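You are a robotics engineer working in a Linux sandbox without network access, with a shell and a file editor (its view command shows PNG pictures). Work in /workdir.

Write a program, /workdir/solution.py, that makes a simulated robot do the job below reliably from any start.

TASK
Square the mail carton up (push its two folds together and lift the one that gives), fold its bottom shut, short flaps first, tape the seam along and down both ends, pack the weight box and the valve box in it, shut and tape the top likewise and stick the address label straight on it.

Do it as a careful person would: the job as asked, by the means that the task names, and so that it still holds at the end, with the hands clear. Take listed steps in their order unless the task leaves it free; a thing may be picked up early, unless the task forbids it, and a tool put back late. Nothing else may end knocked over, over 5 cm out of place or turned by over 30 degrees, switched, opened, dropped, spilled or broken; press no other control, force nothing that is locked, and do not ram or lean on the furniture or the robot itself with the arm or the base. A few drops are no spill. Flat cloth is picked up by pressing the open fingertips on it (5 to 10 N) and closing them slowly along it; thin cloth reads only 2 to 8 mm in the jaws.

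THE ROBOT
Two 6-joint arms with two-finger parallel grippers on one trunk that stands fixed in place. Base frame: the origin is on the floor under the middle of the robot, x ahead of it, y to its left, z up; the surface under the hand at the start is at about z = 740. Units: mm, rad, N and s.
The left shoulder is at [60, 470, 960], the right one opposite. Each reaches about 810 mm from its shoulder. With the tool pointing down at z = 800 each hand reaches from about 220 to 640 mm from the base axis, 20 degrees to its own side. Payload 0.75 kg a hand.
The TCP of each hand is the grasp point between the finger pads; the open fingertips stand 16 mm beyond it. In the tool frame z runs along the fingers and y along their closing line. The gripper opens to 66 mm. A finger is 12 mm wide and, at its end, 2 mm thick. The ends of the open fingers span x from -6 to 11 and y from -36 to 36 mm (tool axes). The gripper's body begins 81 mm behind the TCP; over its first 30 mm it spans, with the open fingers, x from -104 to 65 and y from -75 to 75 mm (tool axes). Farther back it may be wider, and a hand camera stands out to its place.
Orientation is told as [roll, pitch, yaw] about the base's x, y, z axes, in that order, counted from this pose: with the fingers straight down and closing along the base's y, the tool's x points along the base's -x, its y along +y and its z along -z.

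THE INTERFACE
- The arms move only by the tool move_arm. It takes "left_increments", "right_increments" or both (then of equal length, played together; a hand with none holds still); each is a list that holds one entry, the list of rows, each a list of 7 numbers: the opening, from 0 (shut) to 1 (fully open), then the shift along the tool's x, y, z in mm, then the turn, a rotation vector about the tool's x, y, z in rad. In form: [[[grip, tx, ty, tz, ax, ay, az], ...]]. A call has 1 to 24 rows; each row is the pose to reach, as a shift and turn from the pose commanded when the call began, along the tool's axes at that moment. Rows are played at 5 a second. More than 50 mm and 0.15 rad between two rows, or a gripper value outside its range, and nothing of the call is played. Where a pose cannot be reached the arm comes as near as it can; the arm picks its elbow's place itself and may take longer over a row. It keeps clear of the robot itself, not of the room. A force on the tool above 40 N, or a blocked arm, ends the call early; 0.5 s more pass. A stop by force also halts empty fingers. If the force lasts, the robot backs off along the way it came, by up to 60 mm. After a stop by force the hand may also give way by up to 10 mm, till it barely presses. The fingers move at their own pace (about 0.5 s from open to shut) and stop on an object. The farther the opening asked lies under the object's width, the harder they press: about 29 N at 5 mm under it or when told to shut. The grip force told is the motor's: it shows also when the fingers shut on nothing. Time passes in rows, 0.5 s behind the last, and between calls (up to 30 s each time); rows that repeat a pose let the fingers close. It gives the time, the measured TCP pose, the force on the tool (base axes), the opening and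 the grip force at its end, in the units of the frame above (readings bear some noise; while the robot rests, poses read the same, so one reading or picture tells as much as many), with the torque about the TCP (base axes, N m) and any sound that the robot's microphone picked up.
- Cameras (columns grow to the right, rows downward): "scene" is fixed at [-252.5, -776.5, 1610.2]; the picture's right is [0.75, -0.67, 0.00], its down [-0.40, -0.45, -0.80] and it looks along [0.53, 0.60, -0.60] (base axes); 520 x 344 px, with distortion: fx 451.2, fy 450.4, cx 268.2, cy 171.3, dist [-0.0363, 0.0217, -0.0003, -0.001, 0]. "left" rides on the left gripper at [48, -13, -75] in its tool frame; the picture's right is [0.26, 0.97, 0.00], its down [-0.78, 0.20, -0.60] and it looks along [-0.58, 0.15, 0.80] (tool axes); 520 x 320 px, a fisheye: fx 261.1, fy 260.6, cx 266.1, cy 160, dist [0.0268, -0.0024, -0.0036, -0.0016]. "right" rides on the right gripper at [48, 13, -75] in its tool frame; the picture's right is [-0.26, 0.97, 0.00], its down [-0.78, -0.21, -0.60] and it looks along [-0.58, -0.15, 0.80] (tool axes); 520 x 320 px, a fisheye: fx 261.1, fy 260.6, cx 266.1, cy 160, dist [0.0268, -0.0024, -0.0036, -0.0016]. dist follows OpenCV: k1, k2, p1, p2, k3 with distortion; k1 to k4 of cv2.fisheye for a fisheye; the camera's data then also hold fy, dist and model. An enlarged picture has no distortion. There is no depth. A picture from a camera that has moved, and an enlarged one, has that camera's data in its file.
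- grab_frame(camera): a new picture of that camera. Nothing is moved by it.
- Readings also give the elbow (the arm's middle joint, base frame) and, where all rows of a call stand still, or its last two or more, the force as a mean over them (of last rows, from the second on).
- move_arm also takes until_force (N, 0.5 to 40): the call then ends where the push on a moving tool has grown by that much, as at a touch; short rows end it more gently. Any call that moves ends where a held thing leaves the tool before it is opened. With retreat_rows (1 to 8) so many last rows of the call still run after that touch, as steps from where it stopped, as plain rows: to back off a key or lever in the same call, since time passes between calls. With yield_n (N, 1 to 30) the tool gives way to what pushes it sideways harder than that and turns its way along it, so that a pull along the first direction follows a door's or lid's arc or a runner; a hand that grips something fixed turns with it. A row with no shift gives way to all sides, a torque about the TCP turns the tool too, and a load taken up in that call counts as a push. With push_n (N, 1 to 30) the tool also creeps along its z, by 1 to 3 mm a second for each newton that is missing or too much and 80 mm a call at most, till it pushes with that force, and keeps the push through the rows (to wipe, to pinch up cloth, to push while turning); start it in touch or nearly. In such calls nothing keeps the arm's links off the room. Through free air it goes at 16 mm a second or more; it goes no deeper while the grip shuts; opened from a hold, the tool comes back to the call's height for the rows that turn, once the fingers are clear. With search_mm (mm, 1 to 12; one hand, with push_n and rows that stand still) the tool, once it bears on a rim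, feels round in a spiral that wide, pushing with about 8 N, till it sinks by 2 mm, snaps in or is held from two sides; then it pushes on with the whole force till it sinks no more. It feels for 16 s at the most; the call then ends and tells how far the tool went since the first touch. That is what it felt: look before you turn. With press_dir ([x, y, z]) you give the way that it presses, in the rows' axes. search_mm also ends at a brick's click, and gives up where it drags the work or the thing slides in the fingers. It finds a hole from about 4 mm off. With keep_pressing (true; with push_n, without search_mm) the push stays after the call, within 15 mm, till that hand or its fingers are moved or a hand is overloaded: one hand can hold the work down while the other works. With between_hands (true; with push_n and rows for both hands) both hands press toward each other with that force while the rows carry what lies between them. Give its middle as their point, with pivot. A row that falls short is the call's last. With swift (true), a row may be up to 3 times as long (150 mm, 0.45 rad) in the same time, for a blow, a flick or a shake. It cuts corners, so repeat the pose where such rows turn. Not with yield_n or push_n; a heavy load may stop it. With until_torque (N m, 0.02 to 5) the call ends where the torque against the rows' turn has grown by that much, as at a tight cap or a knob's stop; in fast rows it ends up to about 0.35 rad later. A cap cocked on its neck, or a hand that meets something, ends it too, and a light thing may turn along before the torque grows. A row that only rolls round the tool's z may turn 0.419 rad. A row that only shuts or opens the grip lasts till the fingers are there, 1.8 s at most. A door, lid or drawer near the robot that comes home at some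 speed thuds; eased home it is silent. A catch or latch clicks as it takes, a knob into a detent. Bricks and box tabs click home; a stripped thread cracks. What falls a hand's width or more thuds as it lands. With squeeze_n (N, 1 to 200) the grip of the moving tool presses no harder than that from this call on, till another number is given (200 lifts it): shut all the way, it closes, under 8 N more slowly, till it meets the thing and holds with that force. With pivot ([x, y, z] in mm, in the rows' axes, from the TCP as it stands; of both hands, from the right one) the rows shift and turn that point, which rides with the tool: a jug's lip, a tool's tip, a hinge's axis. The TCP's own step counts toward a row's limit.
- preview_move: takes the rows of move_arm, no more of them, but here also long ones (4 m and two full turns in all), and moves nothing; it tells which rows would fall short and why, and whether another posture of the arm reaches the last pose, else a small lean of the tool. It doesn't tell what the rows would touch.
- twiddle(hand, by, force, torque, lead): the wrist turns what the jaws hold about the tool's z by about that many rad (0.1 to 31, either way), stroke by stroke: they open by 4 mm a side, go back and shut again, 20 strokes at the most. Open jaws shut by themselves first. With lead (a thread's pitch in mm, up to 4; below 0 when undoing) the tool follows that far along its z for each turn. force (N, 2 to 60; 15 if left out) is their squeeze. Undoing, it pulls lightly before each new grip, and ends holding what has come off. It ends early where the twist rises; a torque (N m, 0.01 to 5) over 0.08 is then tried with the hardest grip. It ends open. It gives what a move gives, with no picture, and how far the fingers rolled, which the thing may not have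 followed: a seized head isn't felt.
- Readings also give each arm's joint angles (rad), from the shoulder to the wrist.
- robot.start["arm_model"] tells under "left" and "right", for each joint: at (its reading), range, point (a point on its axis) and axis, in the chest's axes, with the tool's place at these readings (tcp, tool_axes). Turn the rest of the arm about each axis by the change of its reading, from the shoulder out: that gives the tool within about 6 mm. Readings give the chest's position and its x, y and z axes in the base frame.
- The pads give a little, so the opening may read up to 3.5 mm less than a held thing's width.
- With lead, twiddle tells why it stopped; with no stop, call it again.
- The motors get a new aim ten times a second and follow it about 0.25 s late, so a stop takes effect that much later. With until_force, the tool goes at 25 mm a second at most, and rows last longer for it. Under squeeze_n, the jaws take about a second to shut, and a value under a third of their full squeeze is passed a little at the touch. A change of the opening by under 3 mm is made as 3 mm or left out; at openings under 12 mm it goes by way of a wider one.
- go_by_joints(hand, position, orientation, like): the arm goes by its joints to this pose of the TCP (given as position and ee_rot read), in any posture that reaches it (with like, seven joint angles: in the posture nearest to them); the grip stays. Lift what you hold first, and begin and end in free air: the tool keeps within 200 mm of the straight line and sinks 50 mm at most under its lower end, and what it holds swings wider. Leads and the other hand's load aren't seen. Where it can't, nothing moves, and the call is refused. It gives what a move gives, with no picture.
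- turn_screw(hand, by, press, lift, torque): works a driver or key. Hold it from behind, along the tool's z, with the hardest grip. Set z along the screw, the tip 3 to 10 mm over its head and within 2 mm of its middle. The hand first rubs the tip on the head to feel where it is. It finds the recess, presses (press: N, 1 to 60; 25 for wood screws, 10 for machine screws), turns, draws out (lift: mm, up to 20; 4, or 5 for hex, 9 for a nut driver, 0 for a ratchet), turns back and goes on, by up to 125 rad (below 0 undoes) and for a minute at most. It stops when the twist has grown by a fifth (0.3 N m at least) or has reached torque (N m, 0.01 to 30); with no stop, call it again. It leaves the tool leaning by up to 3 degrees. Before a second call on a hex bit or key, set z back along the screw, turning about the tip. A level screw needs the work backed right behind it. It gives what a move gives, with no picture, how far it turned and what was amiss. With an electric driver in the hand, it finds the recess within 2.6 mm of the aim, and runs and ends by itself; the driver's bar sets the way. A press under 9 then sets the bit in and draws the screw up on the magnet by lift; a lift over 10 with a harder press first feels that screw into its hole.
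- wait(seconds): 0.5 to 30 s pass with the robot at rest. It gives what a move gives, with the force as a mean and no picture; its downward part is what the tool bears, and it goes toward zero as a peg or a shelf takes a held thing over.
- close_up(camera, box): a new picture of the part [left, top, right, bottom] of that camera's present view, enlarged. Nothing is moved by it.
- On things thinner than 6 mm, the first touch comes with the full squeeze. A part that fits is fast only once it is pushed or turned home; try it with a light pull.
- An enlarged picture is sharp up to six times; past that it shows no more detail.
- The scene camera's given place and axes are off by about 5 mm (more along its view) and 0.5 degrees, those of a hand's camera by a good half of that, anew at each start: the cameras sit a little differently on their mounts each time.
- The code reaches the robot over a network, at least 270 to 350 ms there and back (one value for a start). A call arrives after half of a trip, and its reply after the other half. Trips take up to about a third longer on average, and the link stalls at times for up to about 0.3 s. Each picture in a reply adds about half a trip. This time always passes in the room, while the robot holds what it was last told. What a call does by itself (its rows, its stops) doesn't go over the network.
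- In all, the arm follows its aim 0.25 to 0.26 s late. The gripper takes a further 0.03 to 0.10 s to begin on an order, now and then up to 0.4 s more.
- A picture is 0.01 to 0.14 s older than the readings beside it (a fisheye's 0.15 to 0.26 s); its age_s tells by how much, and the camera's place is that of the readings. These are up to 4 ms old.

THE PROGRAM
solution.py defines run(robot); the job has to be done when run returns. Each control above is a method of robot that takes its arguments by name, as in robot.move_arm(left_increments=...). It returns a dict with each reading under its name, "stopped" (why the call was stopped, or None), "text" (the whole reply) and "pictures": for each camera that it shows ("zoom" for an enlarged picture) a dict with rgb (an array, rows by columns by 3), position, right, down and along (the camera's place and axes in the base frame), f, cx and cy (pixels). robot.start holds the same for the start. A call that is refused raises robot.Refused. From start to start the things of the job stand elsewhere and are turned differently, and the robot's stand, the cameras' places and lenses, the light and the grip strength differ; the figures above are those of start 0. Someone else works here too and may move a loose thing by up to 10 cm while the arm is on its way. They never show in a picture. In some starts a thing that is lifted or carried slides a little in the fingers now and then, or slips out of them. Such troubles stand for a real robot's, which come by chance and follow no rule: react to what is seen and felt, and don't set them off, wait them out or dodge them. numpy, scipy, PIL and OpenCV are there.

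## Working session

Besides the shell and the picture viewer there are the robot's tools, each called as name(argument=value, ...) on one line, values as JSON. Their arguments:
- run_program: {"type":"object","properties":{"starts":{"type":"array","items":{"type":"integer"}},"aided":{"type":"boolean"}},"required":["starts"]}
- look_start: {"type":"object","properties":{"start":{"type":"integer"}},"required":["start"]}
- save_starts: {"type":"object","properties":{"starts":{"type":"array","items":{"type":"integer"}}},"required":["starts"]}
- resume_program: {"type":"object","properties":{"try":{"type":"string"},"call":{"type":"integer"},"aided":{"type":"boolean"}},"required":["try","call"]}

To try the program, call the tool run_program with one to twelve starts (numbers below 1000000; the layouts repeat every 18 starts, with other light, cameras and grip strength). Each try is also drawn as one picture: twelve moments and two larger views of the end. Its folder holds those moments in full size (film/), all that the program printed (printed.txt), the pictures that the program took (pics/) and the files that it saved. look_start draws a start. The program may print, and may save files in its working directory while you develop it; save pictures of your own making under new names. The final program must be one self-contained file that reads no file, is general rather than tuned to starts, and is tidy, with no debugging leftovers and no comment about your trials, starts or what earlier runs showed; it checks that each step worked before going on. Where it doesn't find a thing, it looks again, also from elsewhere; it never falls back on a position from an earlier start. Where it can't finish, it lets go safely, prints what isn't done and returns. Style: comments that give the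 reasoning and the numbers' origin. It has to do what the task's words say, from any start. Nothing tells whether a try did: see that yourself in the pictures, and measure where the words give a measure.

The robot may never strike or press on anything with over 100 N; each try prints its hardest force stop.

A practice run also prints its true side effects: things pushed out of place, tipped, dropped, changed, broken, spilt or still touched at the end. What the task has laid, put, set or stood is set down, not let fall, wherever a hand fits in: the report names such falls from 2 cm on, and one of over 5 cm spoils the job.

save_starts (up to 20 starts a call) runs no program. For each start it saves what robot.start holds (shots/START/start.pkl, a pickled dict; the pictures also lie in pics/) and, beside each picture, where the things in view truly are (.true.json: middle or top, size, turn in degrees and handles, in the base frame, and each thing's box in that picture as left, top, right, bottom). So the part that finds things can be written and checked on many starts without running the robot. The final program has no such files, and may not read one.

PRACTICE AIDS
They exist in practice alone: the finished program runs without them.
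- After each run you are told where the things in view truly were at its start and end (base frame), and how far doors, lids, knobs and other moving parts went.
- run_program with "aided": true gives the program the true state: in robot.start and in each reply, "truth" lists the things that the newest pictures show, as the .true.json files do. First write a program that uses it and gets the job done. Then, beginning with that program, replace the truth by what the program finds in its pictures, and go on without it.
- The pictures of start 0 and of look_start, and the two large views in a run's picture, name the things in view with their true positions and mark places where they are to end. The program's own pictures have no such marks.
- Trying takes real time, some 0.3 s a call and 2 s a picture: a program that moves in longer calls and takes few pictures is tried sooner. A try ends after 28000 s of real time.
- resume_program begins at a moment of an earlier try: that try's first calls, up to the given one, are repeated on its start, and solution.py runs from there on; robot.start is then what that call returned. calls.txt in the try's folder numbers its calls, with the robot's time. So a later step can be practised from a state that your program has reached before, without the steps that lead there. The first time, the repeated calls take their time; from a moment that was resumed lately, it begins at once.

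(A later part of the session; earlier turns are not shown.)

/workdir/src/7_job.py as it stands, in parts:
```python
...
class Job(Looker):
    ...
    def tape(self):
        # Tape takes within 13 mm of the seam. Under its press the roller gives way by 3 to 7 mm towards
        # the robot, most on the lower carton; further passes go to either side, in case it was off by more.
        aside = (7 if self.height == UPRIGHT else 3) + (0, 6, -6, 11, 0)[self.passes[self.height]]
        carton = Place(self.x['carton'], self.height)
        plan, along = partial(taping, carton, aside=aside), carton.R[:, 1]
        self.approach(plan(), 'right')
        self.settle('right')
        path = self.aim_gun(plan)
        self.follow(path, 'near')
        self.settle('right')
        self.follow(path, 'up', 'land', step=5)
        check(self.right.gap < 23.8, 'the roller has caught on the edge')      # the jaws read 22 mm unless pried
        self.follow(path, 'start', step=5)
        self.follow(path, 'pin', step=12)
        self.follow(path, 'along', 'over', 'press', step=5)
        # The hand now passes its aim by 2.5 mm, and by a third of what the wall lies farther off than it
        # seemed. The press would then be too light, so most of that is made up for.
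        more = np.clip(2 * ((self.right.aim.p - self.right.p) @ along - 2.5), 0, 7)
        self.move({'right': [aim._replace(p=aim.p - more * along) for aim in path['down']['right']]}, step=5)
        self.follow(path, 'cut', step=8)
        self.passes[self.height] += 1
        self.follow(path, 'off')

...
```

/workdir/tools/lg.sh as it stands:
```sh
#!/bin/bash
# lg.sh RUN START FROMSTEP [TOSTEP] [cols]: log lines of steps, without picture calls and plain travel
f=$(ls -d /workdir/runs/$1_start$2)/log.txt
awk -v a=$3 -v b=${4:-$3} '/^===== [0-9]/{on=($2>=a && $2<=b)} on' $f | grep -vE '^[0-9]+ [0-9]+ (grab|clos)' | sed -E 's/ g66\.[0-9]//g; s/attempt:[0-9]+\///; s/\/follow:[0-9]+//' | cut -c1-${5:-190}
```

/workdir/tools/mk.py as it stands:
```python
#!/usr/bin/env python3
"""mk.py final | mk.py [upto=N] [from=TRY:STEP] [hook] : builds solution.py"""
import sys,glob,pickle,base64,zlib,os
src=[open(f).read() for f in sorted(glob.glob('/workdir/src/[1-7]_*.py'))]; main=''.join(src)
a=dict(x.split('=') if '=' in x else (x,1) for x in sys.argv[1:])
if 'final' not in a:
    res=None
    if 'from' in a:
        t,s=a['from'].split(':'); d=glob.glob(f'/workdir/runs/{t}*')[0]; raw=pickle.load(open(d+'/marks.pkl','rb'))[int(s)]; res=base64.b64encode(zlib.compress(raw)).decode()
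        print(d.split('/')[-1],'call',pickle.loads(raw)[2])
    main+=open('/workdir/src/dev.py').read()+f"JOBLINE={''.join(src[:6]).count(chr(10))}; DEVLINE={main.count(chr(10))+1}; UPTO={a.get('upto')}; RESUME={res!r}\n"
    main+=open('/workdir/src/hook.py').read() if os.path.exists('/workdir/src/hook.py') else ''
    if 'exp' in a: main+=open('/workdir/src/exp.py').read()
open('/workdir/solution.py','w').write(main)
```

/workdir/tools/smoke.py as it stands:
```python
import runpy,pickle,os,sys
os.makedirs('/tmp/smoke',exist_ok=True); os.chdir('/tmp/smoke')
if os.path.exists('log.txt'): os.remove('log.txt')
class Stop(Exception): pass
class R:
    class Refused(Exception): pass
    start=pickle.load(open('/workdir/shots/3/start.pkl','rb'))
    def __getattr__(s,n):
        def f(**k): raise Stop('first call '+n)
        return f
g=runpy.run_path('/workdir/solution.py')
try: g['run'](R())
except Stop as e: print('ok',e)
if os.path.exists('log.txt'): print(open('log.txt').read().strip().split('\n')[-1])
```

```bash
cd /workdir && sed -i 's/aside = (7 if self.height == UPRIGHT else 3)/aside = (8 if self.height == UPRIGHT else 5)/; s/gives way by 3 to 7 mm towards/gives way by 5 to 8 mm towards/' src/7_job.py; bash tools/lg.sh 100 142 12 12 210 | grep -A24 -m1 "@ held" | sed -E 's/ \| K.*//'
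```

```text
@ held [ 49.9 -58.1 -17.6  -5.8] n 227 w0.00 sig [0.3 0.5 0.1 0.4] est c [ 41.8 -17.6  40.7] h [-14.8  -0.  -26.6] true c [ 38.5 -17.7  35.5] h [-22.1  -0.5 -36.5]
576 1294 tape:505 r[575 -490 919] e[0 -1 6] F[-10 4 -4] g21.8 ROLL[0 -167 15] ax[1 -2] est[7 -161 10]
577 1296 seal:530/tape:506 r[576 -490 914] e[1 -1 1] F[-10 5 -3] g21.8 ROLL[2 -164 16] ax[2 -1] est[7 -158 10]
578 1297 seal:530/tape:506 r[574 -489 912] e[-1 0 -2] F[11 -4 -8] g21.8 ROLL[1 -162 14] ax[2 -1] est[6 -156 8]
579 1298 seal:530/tape:506 r[575 -489 912] e[0 -1 -2] F[8 -3 -9] g21.8 ROLL[1 -164 12] ax[2 -1] est[7 -158 7]
580 1299 seal:530/tape:506 r[575 -490 914] e[1 -1 1] F[10 -5 -9] g21.8 ROLL[1 -163 16] ax[2 -1] est[7 -158 9]
581 1303 tape:507 r[557 -452 960] e[-1 4 0] F[2 -6 -11] g23.0 heard: rip, rip ROLL[2 -136 41] ax[1 -2] est[6 -118 53]
582 1309 tape:507 r[540 -423 1025] e[-1 0 1] F[10 -4 -3] g22.3 ROLL[1 -128 81] ax[1 -2] est[7 -116 81]
583 1314 tape:507 r[502 -353 1032] e[-3 -1 -4] F[10 -1 1] g21.8 heard: rip, rip ROLL[-8 -85 65] ax[0 0] est[2 -84 57]
584 1316 tape:507 r[497 -345 1033] e[-3 -2 -6] F[10 0 1] g21.8 ROLL[-8 -78 64] ax[0 0] est[1 -79 57]
585 1320 tape:509 r[455 -267 1048] e[-4 -3 -6] F[-1 -2 -5] g21.8 heard: rip, rip, rip ROLL[-10 -35 65] ax[1 0] est[0 -39 57]
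586 1326 tape:510 l[465 -109 856] e[1 1 1] F[7 -3 26] g0.0
587 1331 tape:511 r[403 -163 1051] e[-3 -3 -3] F[-4 -7 -1] g21.8 heard: rip, rip, rip ROLL[-9 28 65] ax[1 0] est[3 23 58]
588 1337 tape:511 r[352 -62 1037] e[-1 -4 1] F[-2 -10 1] g21.8 heard: rip, rip, rip ROLL[-8 84 64] ax[0 0] est[5 81 57]
589 1341 tape:511 r[314 11 1004] e[-4 0 -10] F[-2 -14 -7] g21.8 heard: rip ROLL[-12 137 46] ax[1 1] est[1 132 40]
590 1347 tape:511 r[292 57 983] e[-1 -1 4] F[-1 -20 -5] g21.8 ROLL[-8 146 59] ax[1 0] est[5 140 54]
591 1349 tape:511 r[290 61 967] e[-2 -1 3] F[-1 -3 -2] g21.8 ROLL[-8 149 46] ax[1 0] est[4 141 43]
592 1350 tape:511 r[302 47 979] e[5 -4 6] F[-1 25 -3] g21.9 heard: rip ROLL[-6 130 58] ax[2 0] est[8 121 57]
593 1353 seal:530/tape:515 r[296 51 969] e[-4 6 35] F[-8 16 18] g21.9 FAR q[84 56 47 -69 94 39] now[85 54 46 -71 94 37] right joints allow a turn about the tool's z of: [2.269, -3.665] ROLL[-6 130 57] ax[1 -1] 
594 1359 tape:516 r[334 -23 1032] e[-1 -1 1] F[2 14 -2] g21.8 heard: snap ROLL[-21 160 53] ax[3 5] est[6 157 42]
595 1362 tape:516 r[353 -63 1106] e[-2 -3 1] F[0 1 -9] g21.8 ROLL[-24 154 123] ax[2 5] est[5 151 112]
596 1368 tape:518 l[451 -97 880] e[-5 -1 -9] F[13 -13 -3] g0.0 r[457 -264 1125] e[-2 1 2] F[9 5 -2] g21.8 ROLL[-18 -35 143] ax[0 4] est[8 -35 133]
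597 1371 tape:518 l[446 -85 907] e[-4 -1 -9] F[12 -13 -4] g0.0 r[505 -362 1128] e[-5 0 5] F[-10 0 -9] g21.8 ROLL[-22 -146 145] ax[0 4] est[6 -146 136]
598 1377 seal:535/lay_gun:446 r[564 -551 950] e[-2 -1 1] F[2 1 1] g21.8
599 1378 seal:535/lay_gun:446 r[561 -568 922] e[-2 0 1] F[0 1 -1] g21.8
```

```bash
cd /workdir && python3 tools/mk.py final && python3 -m py_compile solution.py && awk 'length>120' solution.py; wc -l solution.py; grep -n -i -E "trial|start [0-9]|run [0-9]|earlier|truth|debug|open\(|pickle|todo" solution.py; grep -n "print(" solution.py; python3 tools/smoke.py 2>&1 | tail -5; python3 -m pyflakes solution.py 2>&1 | head; sed -n 1,75p solution.py; cp solution.py keep/solution_101.py; rm -rf keep/src_101; cp -r src keep/src_101
```

```text
2364 solution.py
629:def footprint(body, origin, size):
646:        inside = footprint(model(vec(0, 0, yaw)), vec(-n, -n) * CELL, (2 * n + 1,) * 2)
1514:        beside = (depth(footprint(flat(x['carton']), PLAN[0, 0], PLAN.shape[:2])) < -15) & (PLAN[..., 0] < 720)
1526:        known = np.any([footprint(body, PLAN[0, 0], PLAN.shape[:2]) for body in self.things.values()], 0)
2353:                print(f'Trouble: {trouble}.')
2363:            print('Not done:', ', '.join(name for name, _ in steps[done:]) + '.')
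Trouble: first call move_arm.
Trouble: first call move_arm.
Trouble: first call move_arm.
Trouble: first call move_arm.
Not done: find the things, put the boxes aside, lay the carton out, square the carton up, stand it on end, fold the short bottom flaps, shut and tape the bottom, turn it upright, spread the top flaps, pack the weight box, pack the valve box, fold the short top flaps, shut and tape the top, stick the label on, put the tape gun back, see that the label sits straight, take the hands away.
python3.13: No module named pyflakes
"""Squares up, packs, tapes and labels the mail carton with two soft arms.

Units are mm, rad, N and s, in the base frame, unless a name or comment says degrees.
The file has four parts: the arms, the vision, the shapes of the things, and the job.
"""
from collections import namedtuple
from contextlib import suppress
from functools import lru_cache, partial
from itertools import product

import cv2
import numpy as np
from scipy.ndimage import map_coordinates, median_filter
from scipy.spatial import cKDTree
from scipy.spatial.transform import Rotation

TABLE = 740.0
SIDE = {'left': 1, 'right': -1}
ZERO = np.zeros(3)
UP = np.array([0.0, 0.0, 1.0])


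class Trouble(Exception):
    """A step did not go as planned."""


def check(ok, what):
    if not ok:
        raise Trouble(what)


def vec(*v):
    return np.array(v, float)


def unit(v):
    return v / np.linalg.norm(v, axis=-1, keepdims=True)


def shortest(angle):
    """The least turn that does the same to a thing that is alike both ways round."""
    return (angle + np.pi / 2) % np.pi - np.pi / 2


def rx(a):
    c, s = np.cos(a), np.sin(a)
    return np.array([[1, 0, 0], [0, c, -s], [0, s, c]])


def ry(a):
    c, s = np.cos(a), np.sin(a)
    return np.array([[c, 0, s], [0, 1, 0], [-s, 0, c]])


def rz(a):
    c, s = np.cos(a), np.sin(a)
    return np.array([[c, -s, 0], [s, c, 0], [0, 0, 1]])


def turn(v):
    return Rotation.from_rotvec(v).as_matrix()


def turn_of(R):
    return Rotation.from_matrix(R).as_rotvec()


# ---------------------------------------------------------------------------- the arms

DOWN = np.diag([-1.0, 1.0, -1.0])     # tool axes with the fingers down, closing along y
TIP = vec(0, 0, 16)                   # the fingertips' middle in the tool frame
# Links and ranges are those of robot.start["arm_model"].
UPPER, CRANK = np.hypot(60, 300), np.arctan2(60, 300)
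FOREARM, HAND = 300, 200
LOW = vec(-3.054, -1.815, 0.035, -3.054, -1.833, -3.054)
```

run_program(starts=[151,153,155,156,158,159,160,162,163,164,165,166])

```text
start 151: the program ran to its end; ended at 1485 s after 618 calls; force stops 0; side effects: none; picture: runs/101_start151/film.png
truly, at the start (base frame, mm): mail carton middle [413.0, -110.0, 742.0], turned -93.0 degrees; weight box middle [408.0, 106.0, 758.0], turned 16.0 degrees; mail carton inside top [369.0, -108.0, 828.0], turned -93.0 degrees; valve box middle [266.0, 86.0, 760.0], turned -86.0 degrees; address label middle [528.0, 152.0, 815.0], turned -94.0 degrees; mail carton back wall middle [405.0, -280.0, 752.0], turned to 178.0 degrees (shut 90.0, open 0.0); mail carton back bottom flap middle [311.0, -275.0, 752.0], turned to 0.0 degrees (shut 90.0, open 0.0); mail carton back top flap middle [499.0, -284.0, 752.0], turned to 0.0 degrees (shut 90.0, open 0.0); mail carton left wall middle [415.0, -75.0, 749.0], turned to 2.0 degrees (shut 90.0, open 0.0); mail carton front bottom flap middle [320.0, -105.0, 742.0], turned to 0.0 degrees (shut 90.0, open 0.0); mail carton front top flap middle [507.0, -115.0, 742.0], turned to 0.0 degrees (shut 90.0, open 0.0); mail carton left bottom flap middle [325.0, -70.0, 749.0], turned to 0.0 degrees (shut 90.0, open 0.0); mail carton left top flap middle [505.0, -79.0, 749.0], turned to 0.0 degrees (shut 90.0, open 0.0); label feeder middle [554.0, 150.0, 777.0], turned -94.0 degrees; red tape gun middle [419.0, -546.0, 769.0], turned 23.0 degrees; leaflet middle [764.0, -230.0, 873.0], turned -104.0 degrees
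truly, at the end (base frame, mm): mail carton middle [494.0, -151.0, 792.0], turned -61.0 degrees; address label middle [381.0, -214.0, 845.0], turned -151.0 degrees; red tape gun middle [427.0, -545.0, 769.0], turned 22.0 degrees; mail carton right top flap middle [457.0, -263.0, 837.0], turned to 93.0 degrees (shut 90.0, open 0.0); mail carton right wall middle [478.0, -301.0, 792.0], turned to 89.3 degrees (shut 90.0, open 0.0); mail carton back top flap middle [381.0, -217.0, 843.0], turned to 90.3 degrees (shut 90.0, open 0.0); mail carton back wall middle [343.0, -238.0, 792.0], turned to 90.7 degrees (shut 90.0, open 0.0); label feeder middle [554.0, 150.0, 777.0], turned -94.0 degrees
truly, parts that move: mail carton back wall turns from 90 (shut) to 0 (open) degrees: 178 at the start, 45.6 to 178 on the way, 90.7 at the end; mail carton back bottom flap turns from 90 (shut) to 0 (open) degrees: 0 at the start, 0 to 90.4 on the way, 90 at the end; mail carton back top flap turns from 90 (shut) to 0 (open) degrees: 0 at the start, -43.6 to 90.4 on the way, 90.3 at the end; mail carton left wall turns from 90 (shut) to 0 (open) degrees: 2 at the start, 2 to 134.4 on the way, 89.3 at the end; mail carton front bottom flap turns from 90 (shut) to 0 (open) degrees: 0 at the start, 0 to 90.5 on the way, 90 at the end; mail carton front top flap turns from 90 (shut) to 0 (open) degrees: 0 at the start, -42.1 to 90.4 on the way, 90.3 at the end; mail carton left bottom flap turns from 90 (shut) to 0 (open) degrees: 0 at the start, 0 to 147.1 on the way, 89.7 at the end; mail carton left top flap turns from 90 (shut) to 0 (open) degrees: 0 at the start, 0 to 147.4 on the way, 91.1 at the end

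start 153: the program ran to its end; ended at 1667 s after 715 calls; force stops 0; side effects: none; picture: runs/101_start153/film.png
truly, at the start (base frame, mm): mail carton middle [372.0, -240.0, 742.0], turned -91.0 degrees; weight box middle [264.0, 119.0, 758.0], turned -79.0 degrees; mail carton inside top [327.0, -240.0, 828.0], turned -91.0 degrees; valve box middle [293.0, -25.0, 760.0], turned 91.0 degrees; address label middle [487.0, 9.0, 815.0], turned -58.0 degrees; label feeder middle [509.0, 23.0, 777.0], turned -58.0 degrees; mail carton back wall middle [370.0, -410.0, 752.0], turned to 178.0 degrees (shut 90.0, open 0.0); mail carton back top flap middle [464.0, -411.0, 752.0], turned to 0.0 degrees (shut 90.0, open 0.0); mail carton back bottom flap middle [276.0, -409.0, 752.0], turned to 0.0 degrees (shut 90.0, open 0.0); mail carton left wall middle [372.0, -205.0, 749.0], turned to 2.0 degrees (shut 90.0, open 0.0); mail carton left bottom flap middle [282.0, -204.0, 749.0], turned to 0.0 degrees (shut 90.0, open 0.0); mail carton left top flap middle [462.0, -206.0, 749.0], turned to 0.0 degrees (shut 90.0, open 0.0); mail carton front bottom flap middle [278.0, -239.0, 742.0], turned to 0.0 degrees (shut 90.0, open 0.0); mail carton front top flap middle [466.0, -241.0, 742.0], turned to 0.0 degrees (shut 90.0, open 0.0); red tape gun middle [463.0, -683.0, 769.0], turned 19.0 degrees; leaflet middle [726.0, -311.0, 873.0], turned -107.0 degrees
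truly, at the end (base frame, mm): mail carton middle [471.0, -176.0, 792.0], turned -67.0 degrees; address label middle [349.0, -221.0, 845.0], turned -157.0 degrees; red tape gun middle [472.0, -686.0, 769.0], turned 17.0 degrees; mail carton right top flap middle [422.0, -279.0, 836.0], turned to 93.5 degrees (shut 90.0, open 0.0); mail carton right wall middle [438.0, -320.0, 792.0], turned to 91.9 degrees (shut 90.0, open 0.0); mail carton back top flap middle [349.0, -222.0, 843.0], turned to 90.3 degrees (shut 90.0, open 0.0); mail carton back wall middle [309.0, -239.0, 792.0], turned to 88.1 degrees (shut 90.0, open 0.0); mail carton front top flap middle [431.0, -193.0, 843.0], turned to 90.3 degrees (shut 90.0, open 0.0)
truly, parts that move: mail carton back wall turns from 90 (shut) to 0 (open) degrees: 178 at the start, 45.6 to 178 on the way, 88.1 at the end; mail carton back top flap turns from 90 (shut) to 0 (open) degrees: 0 at the start, -43.9 to 90.3 on the way, 90.3 at the end; mail carton back bottom flap turns from 90 (shut) to 0 (open) degrees: 0 at the start, 0 to 90.3 on the way, 90 at the end; mail carton left wall turns from 90 (shut) to 0 (open) degrees: 2 at the start, 2 to 134.4 on the way, 91.9 at the end; mail carton left bottom flap turns from 90 (shut) to 0 (open) degrees: 0 at the start, 0 to 147 on the way, 89.7 at the end; mail carton left top flap turns from 90 (shut) to 0 (open) degrees: 0 at the start, 0 to 147.1 on the way, 90.5 at the end; mail carton front bottom flap turns from 90 (shut) to 0 (open) degrees: 0 at the start, 0 to 90.4 on the way, 90.1 at the end; mail carton front top flap turns from 90 (shut) to 0 (open) degrees: 0 at the start, -42.7 to 90.4 on the way, 90.3 at the end
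Trouble: the carton is not to be seen.

start 155: the program ran to its end; ended at 1350 s after 583 calls; force stops 0; side effects: none; picture: runs/101_start155/film.png
truly, at the start (base frame, mm): mail carton middle [374.0, -161.0, 742.0], turned -71.0 degrees; weight box middle [400.0, 108.0, 758.0], turned -105.0 degrees; mail carton inside top [332.0, -176.0, 828.0], turned -71.0 degrees; valve box middle [284.0, 93.0, 760.0], turned -54.0 degrees; address label middle [502.0, 153.0, 815.0], turned -82.0 degrees; mail carton front bottom flap middle [285.0, -192.0, 742.0], turned to 0.0 degrees (shut 90.0, open 0.0); mail carton left wall middle [362.0, -128.0, 749.0], turned to 2.0 degrees (shut 90.0, open 0.0); mail carton left bottom flap middle [277.0, -158.0, 749.0], turned to 0.0 degrees (shut 90.0, open 0.0); mail carton back wall middle [430.0, -321.0, 752.0], turned to 178.0 degrees (shut 90.0, open 0.0); mail carton back bottom flap middle [342.0, -352.0, 752.0], turned to 0.0 degrees (shut 90.0, open 0.0); mail carton front top flap middle [462.0, -130.0, 742.0], turned to 0.0 degrees (shut 90.0, open 0.0); mail carton left top flap middle [447.0, -98.0, 749.0], turned to 0.0 degrees (shut 90.0, open 0.0); mail carton right wall middle [442.0, -355.0, 745.0], turned to 2.0 degrees (shut 90.0, open 0.0); mail carton right bottom flap middle [357.0, -384.0, 745.0], turned to -0.0 degrees (shut 90.0, open 0.0); mail carton back top flap middle [519.0, -290.0, 752.0], turned to 0.0 degrees (shut 90.0, open 0.0); label feeder middle [528.0, 157.0, 777.0], turned -82.0 degrees
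truly, at the end (base frame, mm): mail carton middle [496.0, -154.0, 792.0], turned -62.0 degrees; address label middle [379.0, -213.0, 845.0], turned -153.0 degrees; red tape gun middle [448.0, -579.0, 769.0], turned 11.0 degrees; mail carton right top flap middle [455.0, -264.0, 837.0], turned to 93.2 degrees (shut 90.0, open 0.0); mail carton right wall middle [475.0, -302.0, 792.0], turned to 89.9 degrees (shut 90.0, open 0.0); mail carton back top flap middle [380.0, -214.0, 843.0], turned to 90.4 degrees (shut 90.0, open 0.0); mail carton back wall middle [342.0, -235.0, 792.0], turned to 90.1 degrees (shut 90.0, open 0.0); label feeder middle [528.0, 157.0, 777.0], turned -82.0 degrees
truly, parts that move: mail carton front bottom flap turns from 90 (shut) to 0 (open) degrees: 0 at the start, 0 to 90.6 on the way, 90 at the end; mail carton left wall turns from 90 (shut) to 0 (open) degrees: 2 at the start, 2 to 134.3 on the way, 89.9 at the end; mail carton left bottom flap turns from 90 (shut) to 0 (open) degrees: 0 at the start, 0 to 147.1 on the way, 89.7 at the end; mail carton back wall turns from 90 (shut) to 0 (open) degrees: 178 at the start, 45.7 to 178 on the way, 90.1 at the end; mail carton back bottom flap turns from 90 (shut) to 0 (open) degrees: 0 at the start, 0 to 90.6 on the way, 90 at the end; mail carton front top flap turns from 90 (shut) to 0 (open) degrees: 0 at the start, -40.6 to 90.5 on the way, 90.4 at the end; mail carton left top flap turns from 90 (shut) to 0 (open) degrees: 0 at the start, 0 to 147.5 on the way, 92.6 at the end; mail carton right wall turns from 90 (shut) to 0 (open) degrees: 2 at the start, 2 to 134.3 on the way, 89.9 at the end

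start 156: the program ran to its end; ended at 1448 s after 611 calls; force stops 0; side effects: none; picture: runs/101_start156/film.png
truly, at the start (base frame, mm): weight box middle [445.0, 105.0, 758.0], turned -110.0 degrees; mail carton inside top [419.0, -115.0, 828.0], turned -92.0 degrees; valve box middle [322.0, 81.0, 760.0], turned -76.0 degrees; address label middle [576.0, 208.0, 815.0], turned -75.0 degrees; mail carton front bottom flap middle [370.0, -114.0, 742.0], turned to 0.0 degrees (shut 90.0, open 0.0); mail carton left bottom flap middle [375.0, -79.0, 749.0], turned to 0.0 degrees (shut 90.0, open 0.0); mail carton back bottom flap middle [365.0, -284.0, 752.0], turned to 0.0 degrees (shut 90.0, open 0.0); mail carton left wall middle [465.0, -82.0, 749.0], turned to 2.0 degrees (shut 90.0, open 0.0); mail carton right bottom flap middle [367.0, -319.0, 745.0], turned to -0.0 degrees (shut 90.0, open 0.0); mail carton back wall middle [458.0, -286.0, 752.0], turned to 178.0 degrees (shut 90.0, open 0.0); mail carton right wall middle [457.0, -322.0, 745.0], turned to 2.0 degrees (shut 90.0, open 0.0); mail carton left top flap middle [555.0, -84.0, 749.0], turned to 0.0 degrees (shut 90.0, open 0.0); mail carton front top flap middle [557.0, -120.0, 742.0], turned to 0.0 degrees (shut 90.0, open 0.0); mail carton back top flap middle [552.0, -289.0, 752.0], turned to 0.0 degrees (shut 90.0, open 0.0); mail carton right top flap middle [547.0, -324.0, 745.0], turned to -0.0 degrees (shut 90.0, open 0.0)
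truly, at the end (base frame, mm): mail carton middle [495.0, -151.0, 792.0], turned -63.0 degrees; address label middle [458.0, -172.0, 845.0], turned -153.0 degrees; red tape gun middle [466.0, -533.0, 769.0], turned 22.0 degrees; mail carton right top flap middle [453.0, -263.0, 837.0], turned to 93.1 degrees (shut 90.0, open 0.0); mail carton right wall middle [473.0, -301.0, 792.0], turned to 88.5 degrees (shut 90.0, open 0.0); mail carton back top flap middle [380.0, -214.0, 843.0], turned to 90.3 degrees (shut 90.0, open 0.0); mail carton back wall middle [342.0, -233.0, 792.0], turned to 91.5 degrees (shut 90.0, open 0.0); label feeder middle [602.0, 215.0, 777.0], turned -75.0 degrees
truly, parts that move: mail carton front bottom flap turns from 90 (shut) to 0 (open) degrees: 0 at the start, 0 to 90.4 on the way, 90 at the end; mail carton left bottom flap turns from 90 (shut) to 0 (open) degrees: 0 at the start, 0 to 147.8 on the way, 89.7 at the end; mail carton back bottom flap turns from 90 (shut) to 0 (open) degrees: 0 at the start, 0 to 90.4 on the way, 90 at the end; mail carton left wall turns from 90 (shut) to 0 (open) degrees: 2 at the start, 2 to 131.9 on the way, 88.5 at the end; mail carton right bottom flap turns from 90 (shut) to 0 (open) degrees: -0 at the start, -0.1 to 153.2 on the way, 89.8 at the end; mail carton back wall turns from 90 (shut) to 0 (open) degrees: 178 at the start, 48.1 to 178 on the way, 91.5 at the end; mail carton right wall turns from 90 (shut) to 0 (open) degrees: 2 at the start, 2 to 131.9 on the way, 88.5 at the end; mail carton left top flap turns from 90 (shut) to 0 (open) degrees: 0 at the start, 0 to 147.5 on the way, 90.6 at the end

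start 158: the program ran to its end; ended at 1517 s after 644 calls; force stops 0; side effects: none; picture: runs/101_start158/film.png
truly, at the start (base frame, mm): mail carton middle [474.0, -75.0, 742.0], turned -88.0 degrees; weight box middle [413.0, 220.0, 758.0], turned -70.0 degrees; mail carton inside top [429.0, -77.0, 828.0], turned -88.0 degrees; valve box middle [265.0, 31.0, 760.0], turned -89.0 degrees; address label middle [541.0, 166.0, 815.0], turned -106.0 degrees; mail carton back bottom flap middle [387.0, -248.0, 752.0], turned to 0.0 degrees (shut 90.0, open 0.0); mail carton front bottom flap middle [380.0, -79.0, 742.0], turned to 0.0 degrees (shut 90.0, open 0.0); mail carton back wall middle [481.0, -245.0, 752.0], turned to 178.0 degrees (shut 90.0, open 0.0); mail carton right bottom flap middle [393.0, -283.0, 745.0], turned to -0.0 degrees (shut 90.0, open 0.0); mail carton left bottom flap middle [382.0, -43.0, 749.0], turned to 0.0 degrees (shut 90.0, open 0.0); mail carton right wall middle [482.0, -280.0, 745.0], turned to 2.0 degrees (shut 90.0, open 0.0); mail carton left wall middle [472.0, -40.0, 749.0], turned to 2.0 degrees (shut 90.0, open 0.0); mail carton back top flap middle [575.0, -241.0, 752.0], turned to 0.0 degrees (shut 90.0, open 0.0); mail carton front top flap middle [568.0, -71.0, 742.0], turned to 0.0 degrees (shut 90.0, open 0.0); mail carton right top flap middle [572.0, -276.0, 745.0], turned to -0.0 degrees (shut 90.0, open 0.0); mail carton left top flap middle [562.0, -36.0, 749.0], turned to 0.0 degrees (shut 90.0, open 0.0)
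truly, at the end (base frame, mm): mail carton middle [493.0, -155.0, 792.0], turned -62.0 degrees; address label middle [454.0, -174.0, 845.0], turned -151.0 degrees; red tape gun middle [482.0, -431.0, 769.0], turned -8.0 degrees; mail carton right top flap middle [452.0, -265.0, 837.0], turned to 93.3 degrees (shut 90.0, open 0.0); mail carton right wall middle [472.0, -303.0, 792.0], turned to 90.1 degrees (shut 90.0, open 0.0); mail carton back top flap middle [377.0, -215.0, 843.0], turned to 90.4 degrees (shut 90.0, open 0.0); mail carton back wall middle [338.0, -235.0, 792.0], turned to 89.9 degrees (shut 90.0, open 0.0)
truly, parts that move: mail carton back bottom flap turns from 90 (shut) to 0 (open) degrees: 0 at the start, 0 to 90.5 on the way, 90 at the end; mail carton front bottom flap turns from 90 (shut) to 0 (open) degrees: 0 at the start, 0 to 90.5 on the way, 90.2 at the end; mail carton back wall turns from 90 (shut) to 0 (open) degrees: 178 at the start, 45.7 to 178 on the way, 89.9 at the end; mail carton right bottom flap turns from 90 (shut) to 0 (open) degrees: -0 at the start, -0 to 153.3 on the way, 89.9 at the end; mail carton left bottom flap turns from 90 (shut) to 0 (open) degrees: 0 at the start, 0 to 147.7 on the way, 89.8 at the end; mail carton right wall turns from 90 (shut) to 0 (open) degrees: 2 at the start, 2 to 134.3 on the way, 90.1 at the end; mail carton left wall turns from 90 (shut) to 0 (open) degrees: 2 at the start, 2 to 134.3 on the way, 90.1 at the end; mail carton back top flap turns from 90 (shut) to 0 (open) degrees: 0 at the start, -41.5 to 90.5 on the way, 90.4 at the end

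start 159: the program ran to its end; ended at 1520 s after 634 calls; force stops 0; side effects: none; picture: runs/101_start159/film.png
truly, at the start (base frame, mm): mail carton middle [440.0, -15.0, 742.0], turned -90.0 degrees; weight box middle [448.0, 301.0, 758.0], turned 141.0 degrees; mail carton inside top [395.0, -15.0, 828.0], turned -90.0 degrees; valve box middle [328.0, 313.0, 760.0], turned 105.0 degrees; address label middle [565.0, 230.0, 815.0], turned -90.0 degrees; mail carton left bottom flap middle [350.0, 20.0, 749.0], turned to 0.0 degrees (shut 90.0, open 0.0); mail carton front bottom flap middle [346.0, -15.0, 742.0], turned to 0.0 degrees (shut 90.0, open 0.0); label feeder middle [591.0, 230.0, 777.0], turned -90.0 degrees; mail carton back bottom flap middle [346.0, -185.0, 752.0], turned to 0.0 degrees (shut 90.0, open 0.0); mail carton left wall middle [440.0, 20.0, 749.0], turned to 2.0 degrees (shut 90.0, open 0.0); mail carton right bottom flap middle [350.0, -220.0, 745.0], turned to -0.0 degrees (shut 90.0, open 0.0); mail carton back wall middle [440.0, -185.0, 752.0], turned to 178.0 degrees (shut 90.0, open 0.0); mail carton right wall middle [440.0, -220.0, 745.0], turned to 2.0 degrees (shut 90.0, open 0.0); mail carton left top flap middle [530.0, 20.0, 749.0], turned to 0.0 degrees (shut 90.0, open 0.0); mail carton front top flap middle [534.0, -15.0, 742.0], turned to 0.0 degrees (shut 90.0, open 0.0); mail carton back top flap middle [534.0, -185.0, 752.0], turned to 0.0 degrees (shut 90.0, open 0.0)
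truly, at the end (base frame, mm): mail carton middle [492.0, -149.0, 792.0], turned -61.0 degrees; address label middle [380.0, -212.0, 845.0], turned -152.0 degrees; red tape gun middle [419.0, -476.0, 769.0], turned 9.0 degrees; mail carton right top flap middle [455.0, -262.0, 837.0], turned to 93.1 degrees (shut 90.0, open 0.0); mail carton right wall middle [477.0, -299.0, 792.0], turned to 88.8 degrees (shut 90.0, open 0.0); mail carton back top flap middle [380.0, -216.0, 843.0], turned to 90.3 degrees (shut 90.0, open 0.0); mail carton back wall middle [342.0, -237.0, 792.0], turned to 91.2 degrees (shut 90.0, open 0.0); label feeder middle [591.0, 230.0, 777.0], turned -90.0 degrees
truly, parts that move: mail carton left bottom flap turns from 90 (shut) to 0 (open) degrees: 0 at the start, 0 to 146.8 on the way, 89.7 at the end; mail carton front bottom flap turns from 90 (shut) to 0 (open) degrees: 0 at the start, 0 to 90.5 on the way, 90 at the end; mail carton back bottom flap turns from 90 (shut) to 0 (open) degrees: 0 at the start, -0.3 to 90.4 on the way, 90 at the end; mail carton left wall turns from 90 (shut) to 0 (open) degrees: 2 at the start, 2 to 132.9 on the way, 88.8 at the end; mail carton right bottom flap turns from 90 (shut) to 0 (open) degrees: -0 at the start, -0 to 153.2 on the way, 89.8 at the end; mail carton back wall turns from 90 (shut) to 0 (open) degrees: 178 at the start, 47.1 to 178 on the way, 91.2 at the end; mail carton right wall turns from 90 (shut) to 0 (open) degrees: 2 at the start, 2 to 132.9 on the way, 88.8 at the end; mail carton left top flap turns from 90 (shut) to 0 (open) degrees: 0 at the start, 0 to 147.4 on the way, 90.7 at the end

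start 160: the program ran to its end; ended at 991 s after 413 calls; force stops 0; side effects: none; picture: runs/101_start160/film.png
truly, at the start (base frame, mm): mail carton middle [447.0, -146.0, 742.0], turned -59.0 degrees; weight box middle [490.0, 116.0, 758.0], turned 75.0 degrees; mail carton inside top [409.0, -169.0, 828.0], turned -59.0 degrees; valve box middle [373.0, 102.0, 760.0], turned -76.0 degrees; address label middle [654.0, 144.0, 815.0], turned -92.0 degrees; mail carton back bottom flap middle [454.0, -340.0, 752.0], turned to 0.0 degrees (shut 90.0, open 0.0); mail carton front bottom flap middle [367.0, -194.0, 742.0], turned to 0.0 degrees (shut 90.0, open 0.0); mail carton left bottom flap middle [352.0, -162.0, 749.0], turned to 0.0 degrees (shut 90.0, open 0.0); mail carton back wall middle [535.0, -292.0, 752.0], turned to 178.0 degrees (shut 90.0, open 0.0); mail carton left wall middle [429.0, -116.0, 749.0], turned to 2.0 degrees (shut 90.0, open 0.0); mail carton back top flap middle [615.0, -243.0, 752.0], turned to 0.0 degrees (shut 90.0, open 0.0); mail carton front top flap middle [528.0, -98.0, 742.0], turned to 0.0 degrees (shut 90.0, open 0.0); mail carton left top flap middle [506.0, -70.0, 749.0], turned to 0.0 degrees (shut 90.0, open 0.0); red tape gun middle [571.0, -545.0, 769.0], turned -13.0 degrees; label feeder middle [680.0, 143.0, 777.0], turned -92.0 degrees
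truly, at the end (base frame, mm): mail carton middle [319.0, -261.0, 876.0], turned -63.0 degrees; weight box middle [361.0, 274.0, 758.0], turned 1.0 degrees; mail carton inside top [396.0, -222.0, 921.0], turned -63.0 degrees; address label middle [654.0, 144.0, 815.0], turned -92.0 degrees; mail carton right wall middle [450.0, -327.0, 876.0], turned to 91.9 degrees (shut 90.0, open 0.0); mail carton right bottom flap middle [429.0, -290.0, 921.0], turned to 93.2 degrees (shut 90.0, open 0.0); mail carton front bottom flap middle [357.0, -241.0, 927.0], turned to 90.4 degrees (shut 90.0, open 0.0); mail carton right top flap middle [450.0, -328.0, 787.0], turned to 0.0 degrees (shut 90.0, open 0.0); mail carton back bottom flap middle [432.0, -196.0, 927.0], turned to 90.3 degrees (shut 90.0, open 0.0); mail carton front top flap middle [320.0, -261.0, 783.0], turned to 1.1 degrees (shut 90.0, open 0.0); mail carton left bottom flap middle [360.0, -148.0, 923.0], turned to 90.8 degrees (shut 90.0, open 0.0); mail carton back wall middle [471.0, -177.0, 876.0], turned to 88.1 degrees (shut 90.0, open 0.0)
truly, parts that move: mail carton back bottom flap turns from 90 (shut) to 0 (open) degrees: 0 at the start, -0.1 to 90.3 on the way, 90.3 at the end; mail carton front bottom flap turns from 90 (shut) to 0 (open) degrees: 0 at the start, 0 to 90.4 on the way, 90.4 at the end; mail carton left bottom flap turns from 90 (shut) to 0 (open) degrees: 0 at the start, 0 to 147 on the way, 90.8 at the end; mail carton back wall turns from 90 (shut) to 0 (open) degrees: 178 at the start, 45.1 to 178 on the way, 88.1 at the end; mail carton left wall turns from 90 (shut) to 0 (open) degrees: 2 at the start, 2 to 134.9 on the way, 91.9 at the end; mail carton back top flap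 turns from 90 (shut) to 0 (open) degrees: 0 at the start, -0.3 to 3.1 on the way, 0.4 at the end; mail carton front top flap turns from 90 (shut) to 0 (open) degrees: 0 at the start, 0 to 3.9 on the way, 1.1 at the end; mail carton left top flap turns from 90 (shut) to 0 (open) degrees: 0 at the start, 0 to 0 on the way, -0 at the end
Trouble: an arm was stopped on its way.
Trouble: the tape gun is not to be seen.
Trouble: the tape gun is not to be seen.
Trouble: there is no way to take the tape gun.
Trouble: the tape gun is not to be seen.
Not done: shut and tape the bottom, turn it upright, spread the top flaps, pack the weight box, pack the valve box, fold the short top flaps, shut and tape the top, stick the label on, put the tape gun back, see that the label sits straight, take the hands away.

start 162: the program ran to its end; ended at 1561 s after 681 calls; force stops 0; side effects: none; picture: runs/101_start162/film.png
truly, at the start (base frame, mm): mail carton middle [361.0, -46.0, 742.0], turned -85.0 degrees; weight box middle [398.0, 185.0, 758.0], turned 102.0 degrees; mail carton inside top [316.0, -50.0, 828.0], turned -85.0 degrees; valve box middle [276.0, 158.0, 760.0], turned -118.0 degrees; address label middle [548.0, 103.0, 815.0], turned -57.0 degrees; mail carton left bottom flap middle [268.0, -19.0, 749.0], turned to 0.0 degrees (shut 90.0, open 0.0); mail carton front bottom flap middle [267.0, -54.0, 742.0], turned to 0.0 degrees (shut 90.0, open 0.0); mail carton left wall middle [358.0, -11.0, 749.0], turned to 2.0 degrees (shut 90.0, open 0.0); mail carton back bottom flap middle [280.0, -223.0, 752.0], turned to 0.0 degrees (shut 90.0, open 0.0); mail carton back wall middle [374.0, -216.0, 752.0], turned to 178.0 degrees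 (shut 90.0, open 0.0); mail carton left top flap middle [447.0, -4.0, 749.0], turned to 0.0 degrees (shut 90.0, open 0.0); mail carton right bottom flap middle [287.0, -258.0, 745.0], turned to -0.0 degrees (shut 90.0, open 0.0); mail carton front top flap middle [454.0, -39.0, 742.0], turned to 0.0 degrees (shut 90.0, open 0.0); label feeder middle [570.0, 117.0, 777.0], turned -57.0 degrees; mail carton right wall middle [377.0, -251.0, 745.0], turned to 2.0 degrees (shut 90.0, open 0.0); mail carton back top flap middle [468.0, -208.0, 752.0], turned to 0.0 degrees (shut 90.0, open 0.0)
truly, at the end (base frame, mm): mail carton middle [497.0, -152.0, 792.0], turned -62.0 degrees; address label middle [381.0, -210.0, 845.0], turned -153.0 degrees; red tape gun middle [462.0, -498.0, 769.0], turned 23.0 degrees; mail carton right top flap middle [457.0, -262.0, 837.0], turned to 93.1 degrees (shut 90.0, open 0.0); mail carton right wall middle [477.0, -300.0, 792.0], turned to 89.8 degrees (shut 90.0, open 0.0); mail carton back top flap middle [382.0, -213.0, 843.0], turned to 90.4 degrees (shut 90.0, open 0.0); mail carton back wall middle [344.0, -233.0, 792.0], turned to 90.2 degrees (shut 90.0, open 0.0)
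truly, parts that move: mail carton left bottom flap turns from 90 (shut) to 0 (open) degrees: 0 at the start, 0 to 147.1 on the way, 89.7 at the end; mail carton front bottom flap turns from 90 (shut) to 0 (open) degrees: 0 at the start, 0 to 90.6 on the way, 90 at the end; mail carton left wall turns from 90 (shut) to 0 (open) degrees: 2 at the start, 2 to 134.6 on the way, 89.8 at the end; mail carton back bottom flap turns from 90 (shut) to 0 (open) degrees: 0 at the start, 0 to 90.6 on the way, 90 at the end; mail carton back wall turns from 90 (shut) to 0 (open) degrees: 178 at the start, 45.4 to 178 on the way, 90.2 at the end; mail carton left top flap turns from 90 (shut) to 0 (open) degrees: 0 at the start, 0 to 147.2 on the way, 92.8 at the end; mail carton right bottom flap turns from 90 (shut) to 0 (open) degrees: -0 at the start, -0 to 153.2 on the way, 89.8 at the end; mail carton front top flap turns from 90 (shut) to 0 (open) degrees: 0 at the start, -42 to 90.5 on the way, 90.4 at the end
Trouble: the weight box is not to be seen.

start 163: the program ran to its end; ended at 1501 s after 643 calls; force stops 0; side effects: none; picture: runs/101_start163/film.png
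truly, at the start (base frame, mm): weight box middle [392.0, 224.0, 758.0], turned 154.0 degrees; mail carton inside top [345.0, -115.0, 828.0], turned -90.0 degrees; valve box middle [342.0, 80.0, 760.0], turned 106.0 degrees; address label middle [515.0, 130.0, 815.0], turned -90.0 degrees; mail carton left bottom flap middle [300.0, -80.0, 749.0], turned to 0.0 degrees (shut 90.0, open 0.0); mail carton front bottom flap middle [296.0, -115.0, 742.0], turned to 0.0 degrees (shut 90.0, open 0.0); mail carton left wall middle [390.0, -80.0, 749.0], turned to 2.0 degrees (shut 90.0, open 0.0); mail carton back bottom flap middle [296.0, -285.0, 752.0], turned to 0.0 degrees (shut 90.0, open 0.0); mail carton back wall middle [390.0, -285.0, 752.0], turned to 178.0 degrees (shut 90.0, open 0.0); mail carton left top flap middle [480.0, -80.0, 749.0], turned to 0.0 degrees (shut 90.0, open 0.0); mail carton front top flap middle [484.0, -115.0, 742.0], turned to 0.0 degrees (shut 90.0, open 0.0); mail carton right bottom flap middle [300.0, -320.0, 745.0], turned to -0.0 degrees (shut 90.0, open 0.0); mail carton right wall middle [390.0, -320.0, 745.0], turned to 2.0 degrees (shut 90.0, open 0.0); mail carton back top flap middle [484.0, -285.0, 752.0], turned to 0.0 degrees (shut 90.0, open 0.0); mail carton right top flap middle [480.0, -320.0, 745.0], turned to -0.0 degrees (shut 90.0, open 0.0); label feeder middle [541.0, 130.0, 777.0], turned -90.0 degrees
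truly, at the end (base frame, mm): mail carton middle [494.0, -155.0, 792.0], turned -60.0 degrees; address label middle [378.0, -219.0, 845.0], turned -150.0 degrees; red tape gun middle [365.0, -559.0, 769.0], turned 9.0 degrees; mail carton right top flap middle [459.0, -266.0, 837.0], turned to 93.3 degrees (shut 90.0, open 0.0); mail carton right wall middle [480.0, -303.0, 792.0], turned to 90.7 degrees (shut 90.0, open 0.0); mail carton back top flap middle [380.0, -219.0, 843.0], turned to 90.4 degrees (shut 90.0, open 0.0); mail carton back wall middle [343.0, -241.0, 792.0], turned to 89.3 degrees (shut 90.0, open 0.0)
truly, parts that move: mail carton left bottom flap turns from 90 (shut) to 0 (open) degrees: 0 at the start, 0 to 147 on the way, 89.8 at the end; mail carton front bottom flap turns from 90 (shut) to 0 (open) degrees: 0 at the start, 0 to 90.5 on the way, 90.1 at the end; mail carton left wall turns from 90 (shut) to 0 (open) degrees: 2 at the start, 2 to 133.3 on the way, 90.7 at the end; mail carton back bottom flap turns from 90 (shut) to 0 (open) degrees: 0 at the start, 0 to 90.4 on the way, 90 at the end; mail carton back wall turns from 90 (shut) to 0 (open) degrees: 178 at the start, 46.7 to 178 on the way, 89.3 at the end; mail carton left top flap turns from 90 (shut) to 0 (open) degrees: 0 at the start, 0 to 147.4 on the way, 92 at the end; mail carton front top flap turns from 90 (shut) to 0 (open) degrees: 0 at the start, -39.1 to 90.4 on the way, 90.4 at the end; mail carton right bottom flap turns from 90 (shut) to 0 (open) degrees: -0 at the start, -0 to 153.1 on the way, 89.7 at the end

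start 164: the program ran to its end; ended at 1502 s after 615 calls; force stops 0; side effects: none; picture: runs/101_start164/film.png
truly, at the start (base frame, mm): mail carton middle [390.0, -115.0, 742.0], turned -90.0 degrees; weight box middle [400.0, 64.0, 758.0], turned 26.0 degrees; mail carton inside top [345.0, -115.0, 828.0], turned -90.0 degrees; valve box middle [287.0, 93.0, 760.0], turned -92.0 degrees; address label middle [515.0, 130.0, 815.0], turned -90.0 degrees; label feeder middle [541.0, 130.0, 777.0], turned -90.0 degrees; mail carton left bottom flap middle [300.0, -80.0, 749.0], turned to 0.0 degrees (shut 90.0, open 0.0); mail carton front bottom flap middle [296.0, -115.0, 742.0], turned to 0.0 degrees (shut 90.0, open 0.0); mail carton left wall middle [390.0, -80.0, 749.0], turned to 2.0 degrees (shut 90.0, open 0.0); mail carton back bottom flap middle [296.0, -285.0, 752.0], turned to 0.0 degrees (shut 90.0, open 0.0); mail carton back wall middle [390.0, -285.0, 752.0], turned to 178.0 degrees (shut 90.0, open 0.0); mail carton left top flap middle [480.0, -80.0, 749.0], turned to 0.0 degrees (shut 90.0, open 0.0); mail carton front top flap middle [484.0, -115.0, 742.0], turned to 0.0 degrees (shut 90.0, open 0.0); mail carton back top flap middle [484.0, -285.0, 752.0], turned to 0.0 degrees (shut 90.0, open 0.0)
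truly, at the end (base frame, mm): mail carton middle [488.0, -150.0, 792.0], turned -61.0 degrees; address label middle [453.0, -169.0, 845.0], turned -151.0 degrees; red tape gun middle [375.0, -559.0, 769.0], turned 10.0 degrees; mail carton right top flap middle [450.0, -261.0, 837.0], turned to 93.2 degrees (shut 90.0, open 0.0); mail carton right wall middle [471.0, -299.0, 792.0], turned to 90.1 degrees (shut 90.0, open 0.0); mail carton back top flap middle [374.0, -213.0, 843.0], turned to 90.4 degrees (shut 90.0, open 0.0); mail carton back wall middle [336.0, -234.0, 792.0], turned to 89.9 degrees (shut 90.0, open 0.0)
truly, parts that move: mail carton left bottom flap turns from 90 (shut) to 0 (open) degrees: 0 at the start, 0 to 147.2 on the way, 89.7 at the end; mail carton front bottom flap turns from 90 (shut) to 0 (open) degrees: 0 at the start, 0 to 90.7 on the way, 90 at the end; mail carton left wall turns from 90 (shut) to 0 (open) degrees: 2 at the start, 2 to 133.3 on the way, 90.1 at the end; mail carton back bottom flap turns from 90 (shut) to 0 (open) degrees: 0 at the start, -0.1 to 90.6 on the way, 90 at the end; mail carton back wall turns from 90 (shut) to 0 (open) degrees: 178 at the start, 46.7 to 178 on the way, 89.9 at the end; mail carton left top flap turns from 90 (shut) to 0 (open) degrees: 0 at the start, 0 to 147.1 on the way, 92.1 at the end; mail carton front top flap turns from 90 (shut) to 0 (open) degrees: 0 at the start, -40.1 to 90.5 on the way, 90.4 at the end; mail carton back top flap turns from 90 (shut) to 0 (open) degrees: 0 at the start, -42.2 to 90.5 on the way, 90.4 at the end

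start 165: the program ran to its end; ended at 1379 s after 600 calls; force stops 0; side effects: none; picture: runs/101_start165/film.png
truly, at the start (base frame, mm): mail carton middle [390.0, -115.0, 742.0], turned -90.0 degrees; weight box middle [420.0, 183.0, 758.0], turned -107.0 degrees; mail carton inside top [345.0, -115.0, 828.0], turned -90.0 degrees; valve box middle [277.0, 147.0, 760.0], turned 64.0 degrees; address label middle [515.0, 130.0, 815.0], turned -90.0 degrees; mail carton front bottom flap middle [296.0, -115.0, 742.0], turned to 0.0 degrees (shut 90.0, open 0.0); mail carton left bottom flap middle [300.0, -80.0, 749.0], turned to 0.0 degrees (shut 90.0, open 0.0); mail carton back bottom flap middle [296.0, -285.0, 752.0], turned to 0.0 degrees (shut 90.0, open 0.0); mail carton left wall middle [390.0, -80.0, 749.0], turned to 2.0 degrees (shut 90.0, open 0.0); mail carton back wall middle [390.0, -285.0, 752.0], turned to 178.0 degrees (shut 90.0, open 0.0); label feeder middle [541.0, 130.0, 777.0], turned -90.0 degrees; mail carton left top flap middle [480.0, -80.0, 749.0], turned to 0.0 degrees (shut 90.0, open 0.0); mail carton front top flap middle [484.0, -115.0, 742.0], turned to 0.0 degrees (shut 90.0, open 0.0); mail carton back top flap middle [484.0, -285.0, 752.0], turned to 0.0 degrees (shut 90.0, open 0.0)
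truly, at the end (base frame, mm): mail carton middle [485.0, -163.0, 792.0], turned -62.0 degrees; address label middle [362.0, -219.0, 845.0], turned -153.0 degrees; red tape gun middle [372.0, -557.0, 769.0], turned 10.0 degrees; mail carton right top flap middle [445.0, -270.0, 837.0], turned to 93.1 degrees (shut 90.0, open 0.0); mail carton right wall middle [464.0, -309.0, 792.0], turned to 91.6 degrees (shut 90.0, open 0.0); mail carton back top flap middle [367.0, -220.0, 843.0], turned to 90.2 degrees (shut 90.0, open 0.0); mail carton back wall middle [329.0, -240.0, 792.0], turned to 88.4 degrees (shut 90.0, open 0.0); mail carton front top flap middle [447.0, -183.0, 843.0], turned to 90.3 degrees (shut 90.0, open 0.0)
truly, parts that move: mail carton front bottom flap turns from 90 (shut) to 0 (open) degrees: 0 at the start, 0 to 90.4 on the way, 90 at the end; mail carton left bottom flap turns from 90 (shut) to 0 (open) degrees: 0 at the start, 0 to 147.7 on the way, 89.7 at the end; mail carton back bottom flap turns from 90 (shut) to 0 (open) degrees: 0 at the start, 0 to 90.3 on the way, 90 at the end; mail carton left wall turns from 90 (shut) to 0 (open) degrees: 2 at the start, 2 to 133.8 on the way, 91.6 at the end; mail carton back wall turns from 90 (shut) to 0 (open) degrees: 178 at the start, 46.2 to 178 on the way, 88.4 at the end; mail carton left top flap turns from 90 (shut) to 0 (open) degrees: 0 at the start, 0 to 146.8 on the way, 90.5 at the end; mail carton front top flap turns from 90 (shut) to 0 (open) degrees: 0 at the start, -44.1 to 90.4 on the way, 90.3 at the end; mail carton back top flap turns from 90 (shut) to 0 (open) degrees: 0 at the start, -43.9 to 90.3 on the way, 90.2 at the end
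Trouble: the valve box has moved.

start 166: the program ran to its end; ended at 1499 s after 662 calls; force stops 0; side effects: none; picture: runs/101_start166/film.png
truly, at the start (base frame, mm): mail carton middle [490.0, -65.0, 742.0], turned -90.0 degrees; weight box middle [406.0, 116.0, 758.0], turned 19.0 degrees; mail carton inside top [445.0, -65.0, 828.0], turned -90.0 degrees; valve box middle [373.0, 236.0, 760.0], turned -99.0 degrees; address label middle [615.0, 180.0, 815.0], turned -90.0 degrees; label feeder middle [641.0, 180.0, 777.0], turned -90.0 degrees; mail carton front bottom flap middle [396.0, -65.0, 742.0], turned to 0.0 degrees (shut 90.0, open 0.0); mail carton left bottom flap middle [400.0, -30.0, 749.0], turned to 0.0 degrees (shut 90.0, open 0.0); mail carton back bottom flap middle [396.0, -235.0, 752.0], turned to 0.0 degrees (shut 90.0, open 0.0); mail carton right bottom flap middle [400.0, -270.0, 745.0], turned to -0.0 degrees (shut 90.0, open 0.0); mail carton left wall middle [490.0, -30.0, 749.0], turned to 2.0 degrees (shut 90.0, open 0.0); mail carton back wall middle [490.0, -235.0, 752.0], turned to 178.0 degrees (shut 90.0, open 0.0); mail carton left top flap middle [580.0, -30.0, 749.0], turned to 0.0 degrees (shut 90.0, open 0.0); mail carton right wall middle [490.0, -270.0, 745.0], turned to 2.0 degrees (shut 90.0, open 0.0)
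truly, at the end (base frame, mm): mail carton middle [493.0, -156.0, 792.0], turned -62.0 degrees; address label middle [375.0, -218.0, 845.0], turned -152.0 degrees; red tape gun middle [469.0, -508.0, 769.0], turned 11.0 degrees; mail carton right top flap middle [454.0, -266.0, 837.0], turned to 93.5 degrees (shut 90.0, open 0.0); mail carton right wall middle [474.0, -304.0, 792.0], turned to 89.9 degrees (shut 90.0, open 0.0); mail carton back top flap middle [378.0, -218.0, 843.0], turned to 90.4 degrees (shut 90.0, open 0.0); mail carton back wall middle [340.0, -238.0, 792.0], turned to 90.1 degrees (shut 90.0, open 0.0)
truly, parts that move: mail carton front bottom flap turns from 90 (shut) to 0 (open) degrees: 0 at the start, 0 to 90.5 on the way, 90 at the end; mail carton left bottom flap turns from 90 (shut) to 0 (open) degrees: 0 at the start, 0 to 147.8 on the way, 89.7 at the end; mail carton back bottom flap turns from 90 (shut) to 0 (open) degrees: 0 at the start, 0 to 90.5 on the way, 90 at the end; mail carton right bottom flap turns from 90 (shut) to 0 (open) degrees: -0 at the start, -0 to 153.5 on the way, 89.9 at the end; mail carton left wall turns from 90 (shut) to 0 (open) degrees: 2 at the start, 2 to 133.6 on the way, 89.9 at the end; mail carton back wall turns from 90 (shut) to 0 (open) degrees: 178 at the start, 46.4 to 178 on the way, 90.1 at the end; mail carton left top flap turns from 90 (shut) to 0 (open) degrees: 0 at the start, 0 to 147.3 on the way, 92.1 at the end; mail carton right wall turns from 90 (shut) to 0 (open) degrees: 2 at the start, 2 to 133.6 on the way, 89.9 at the end
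```

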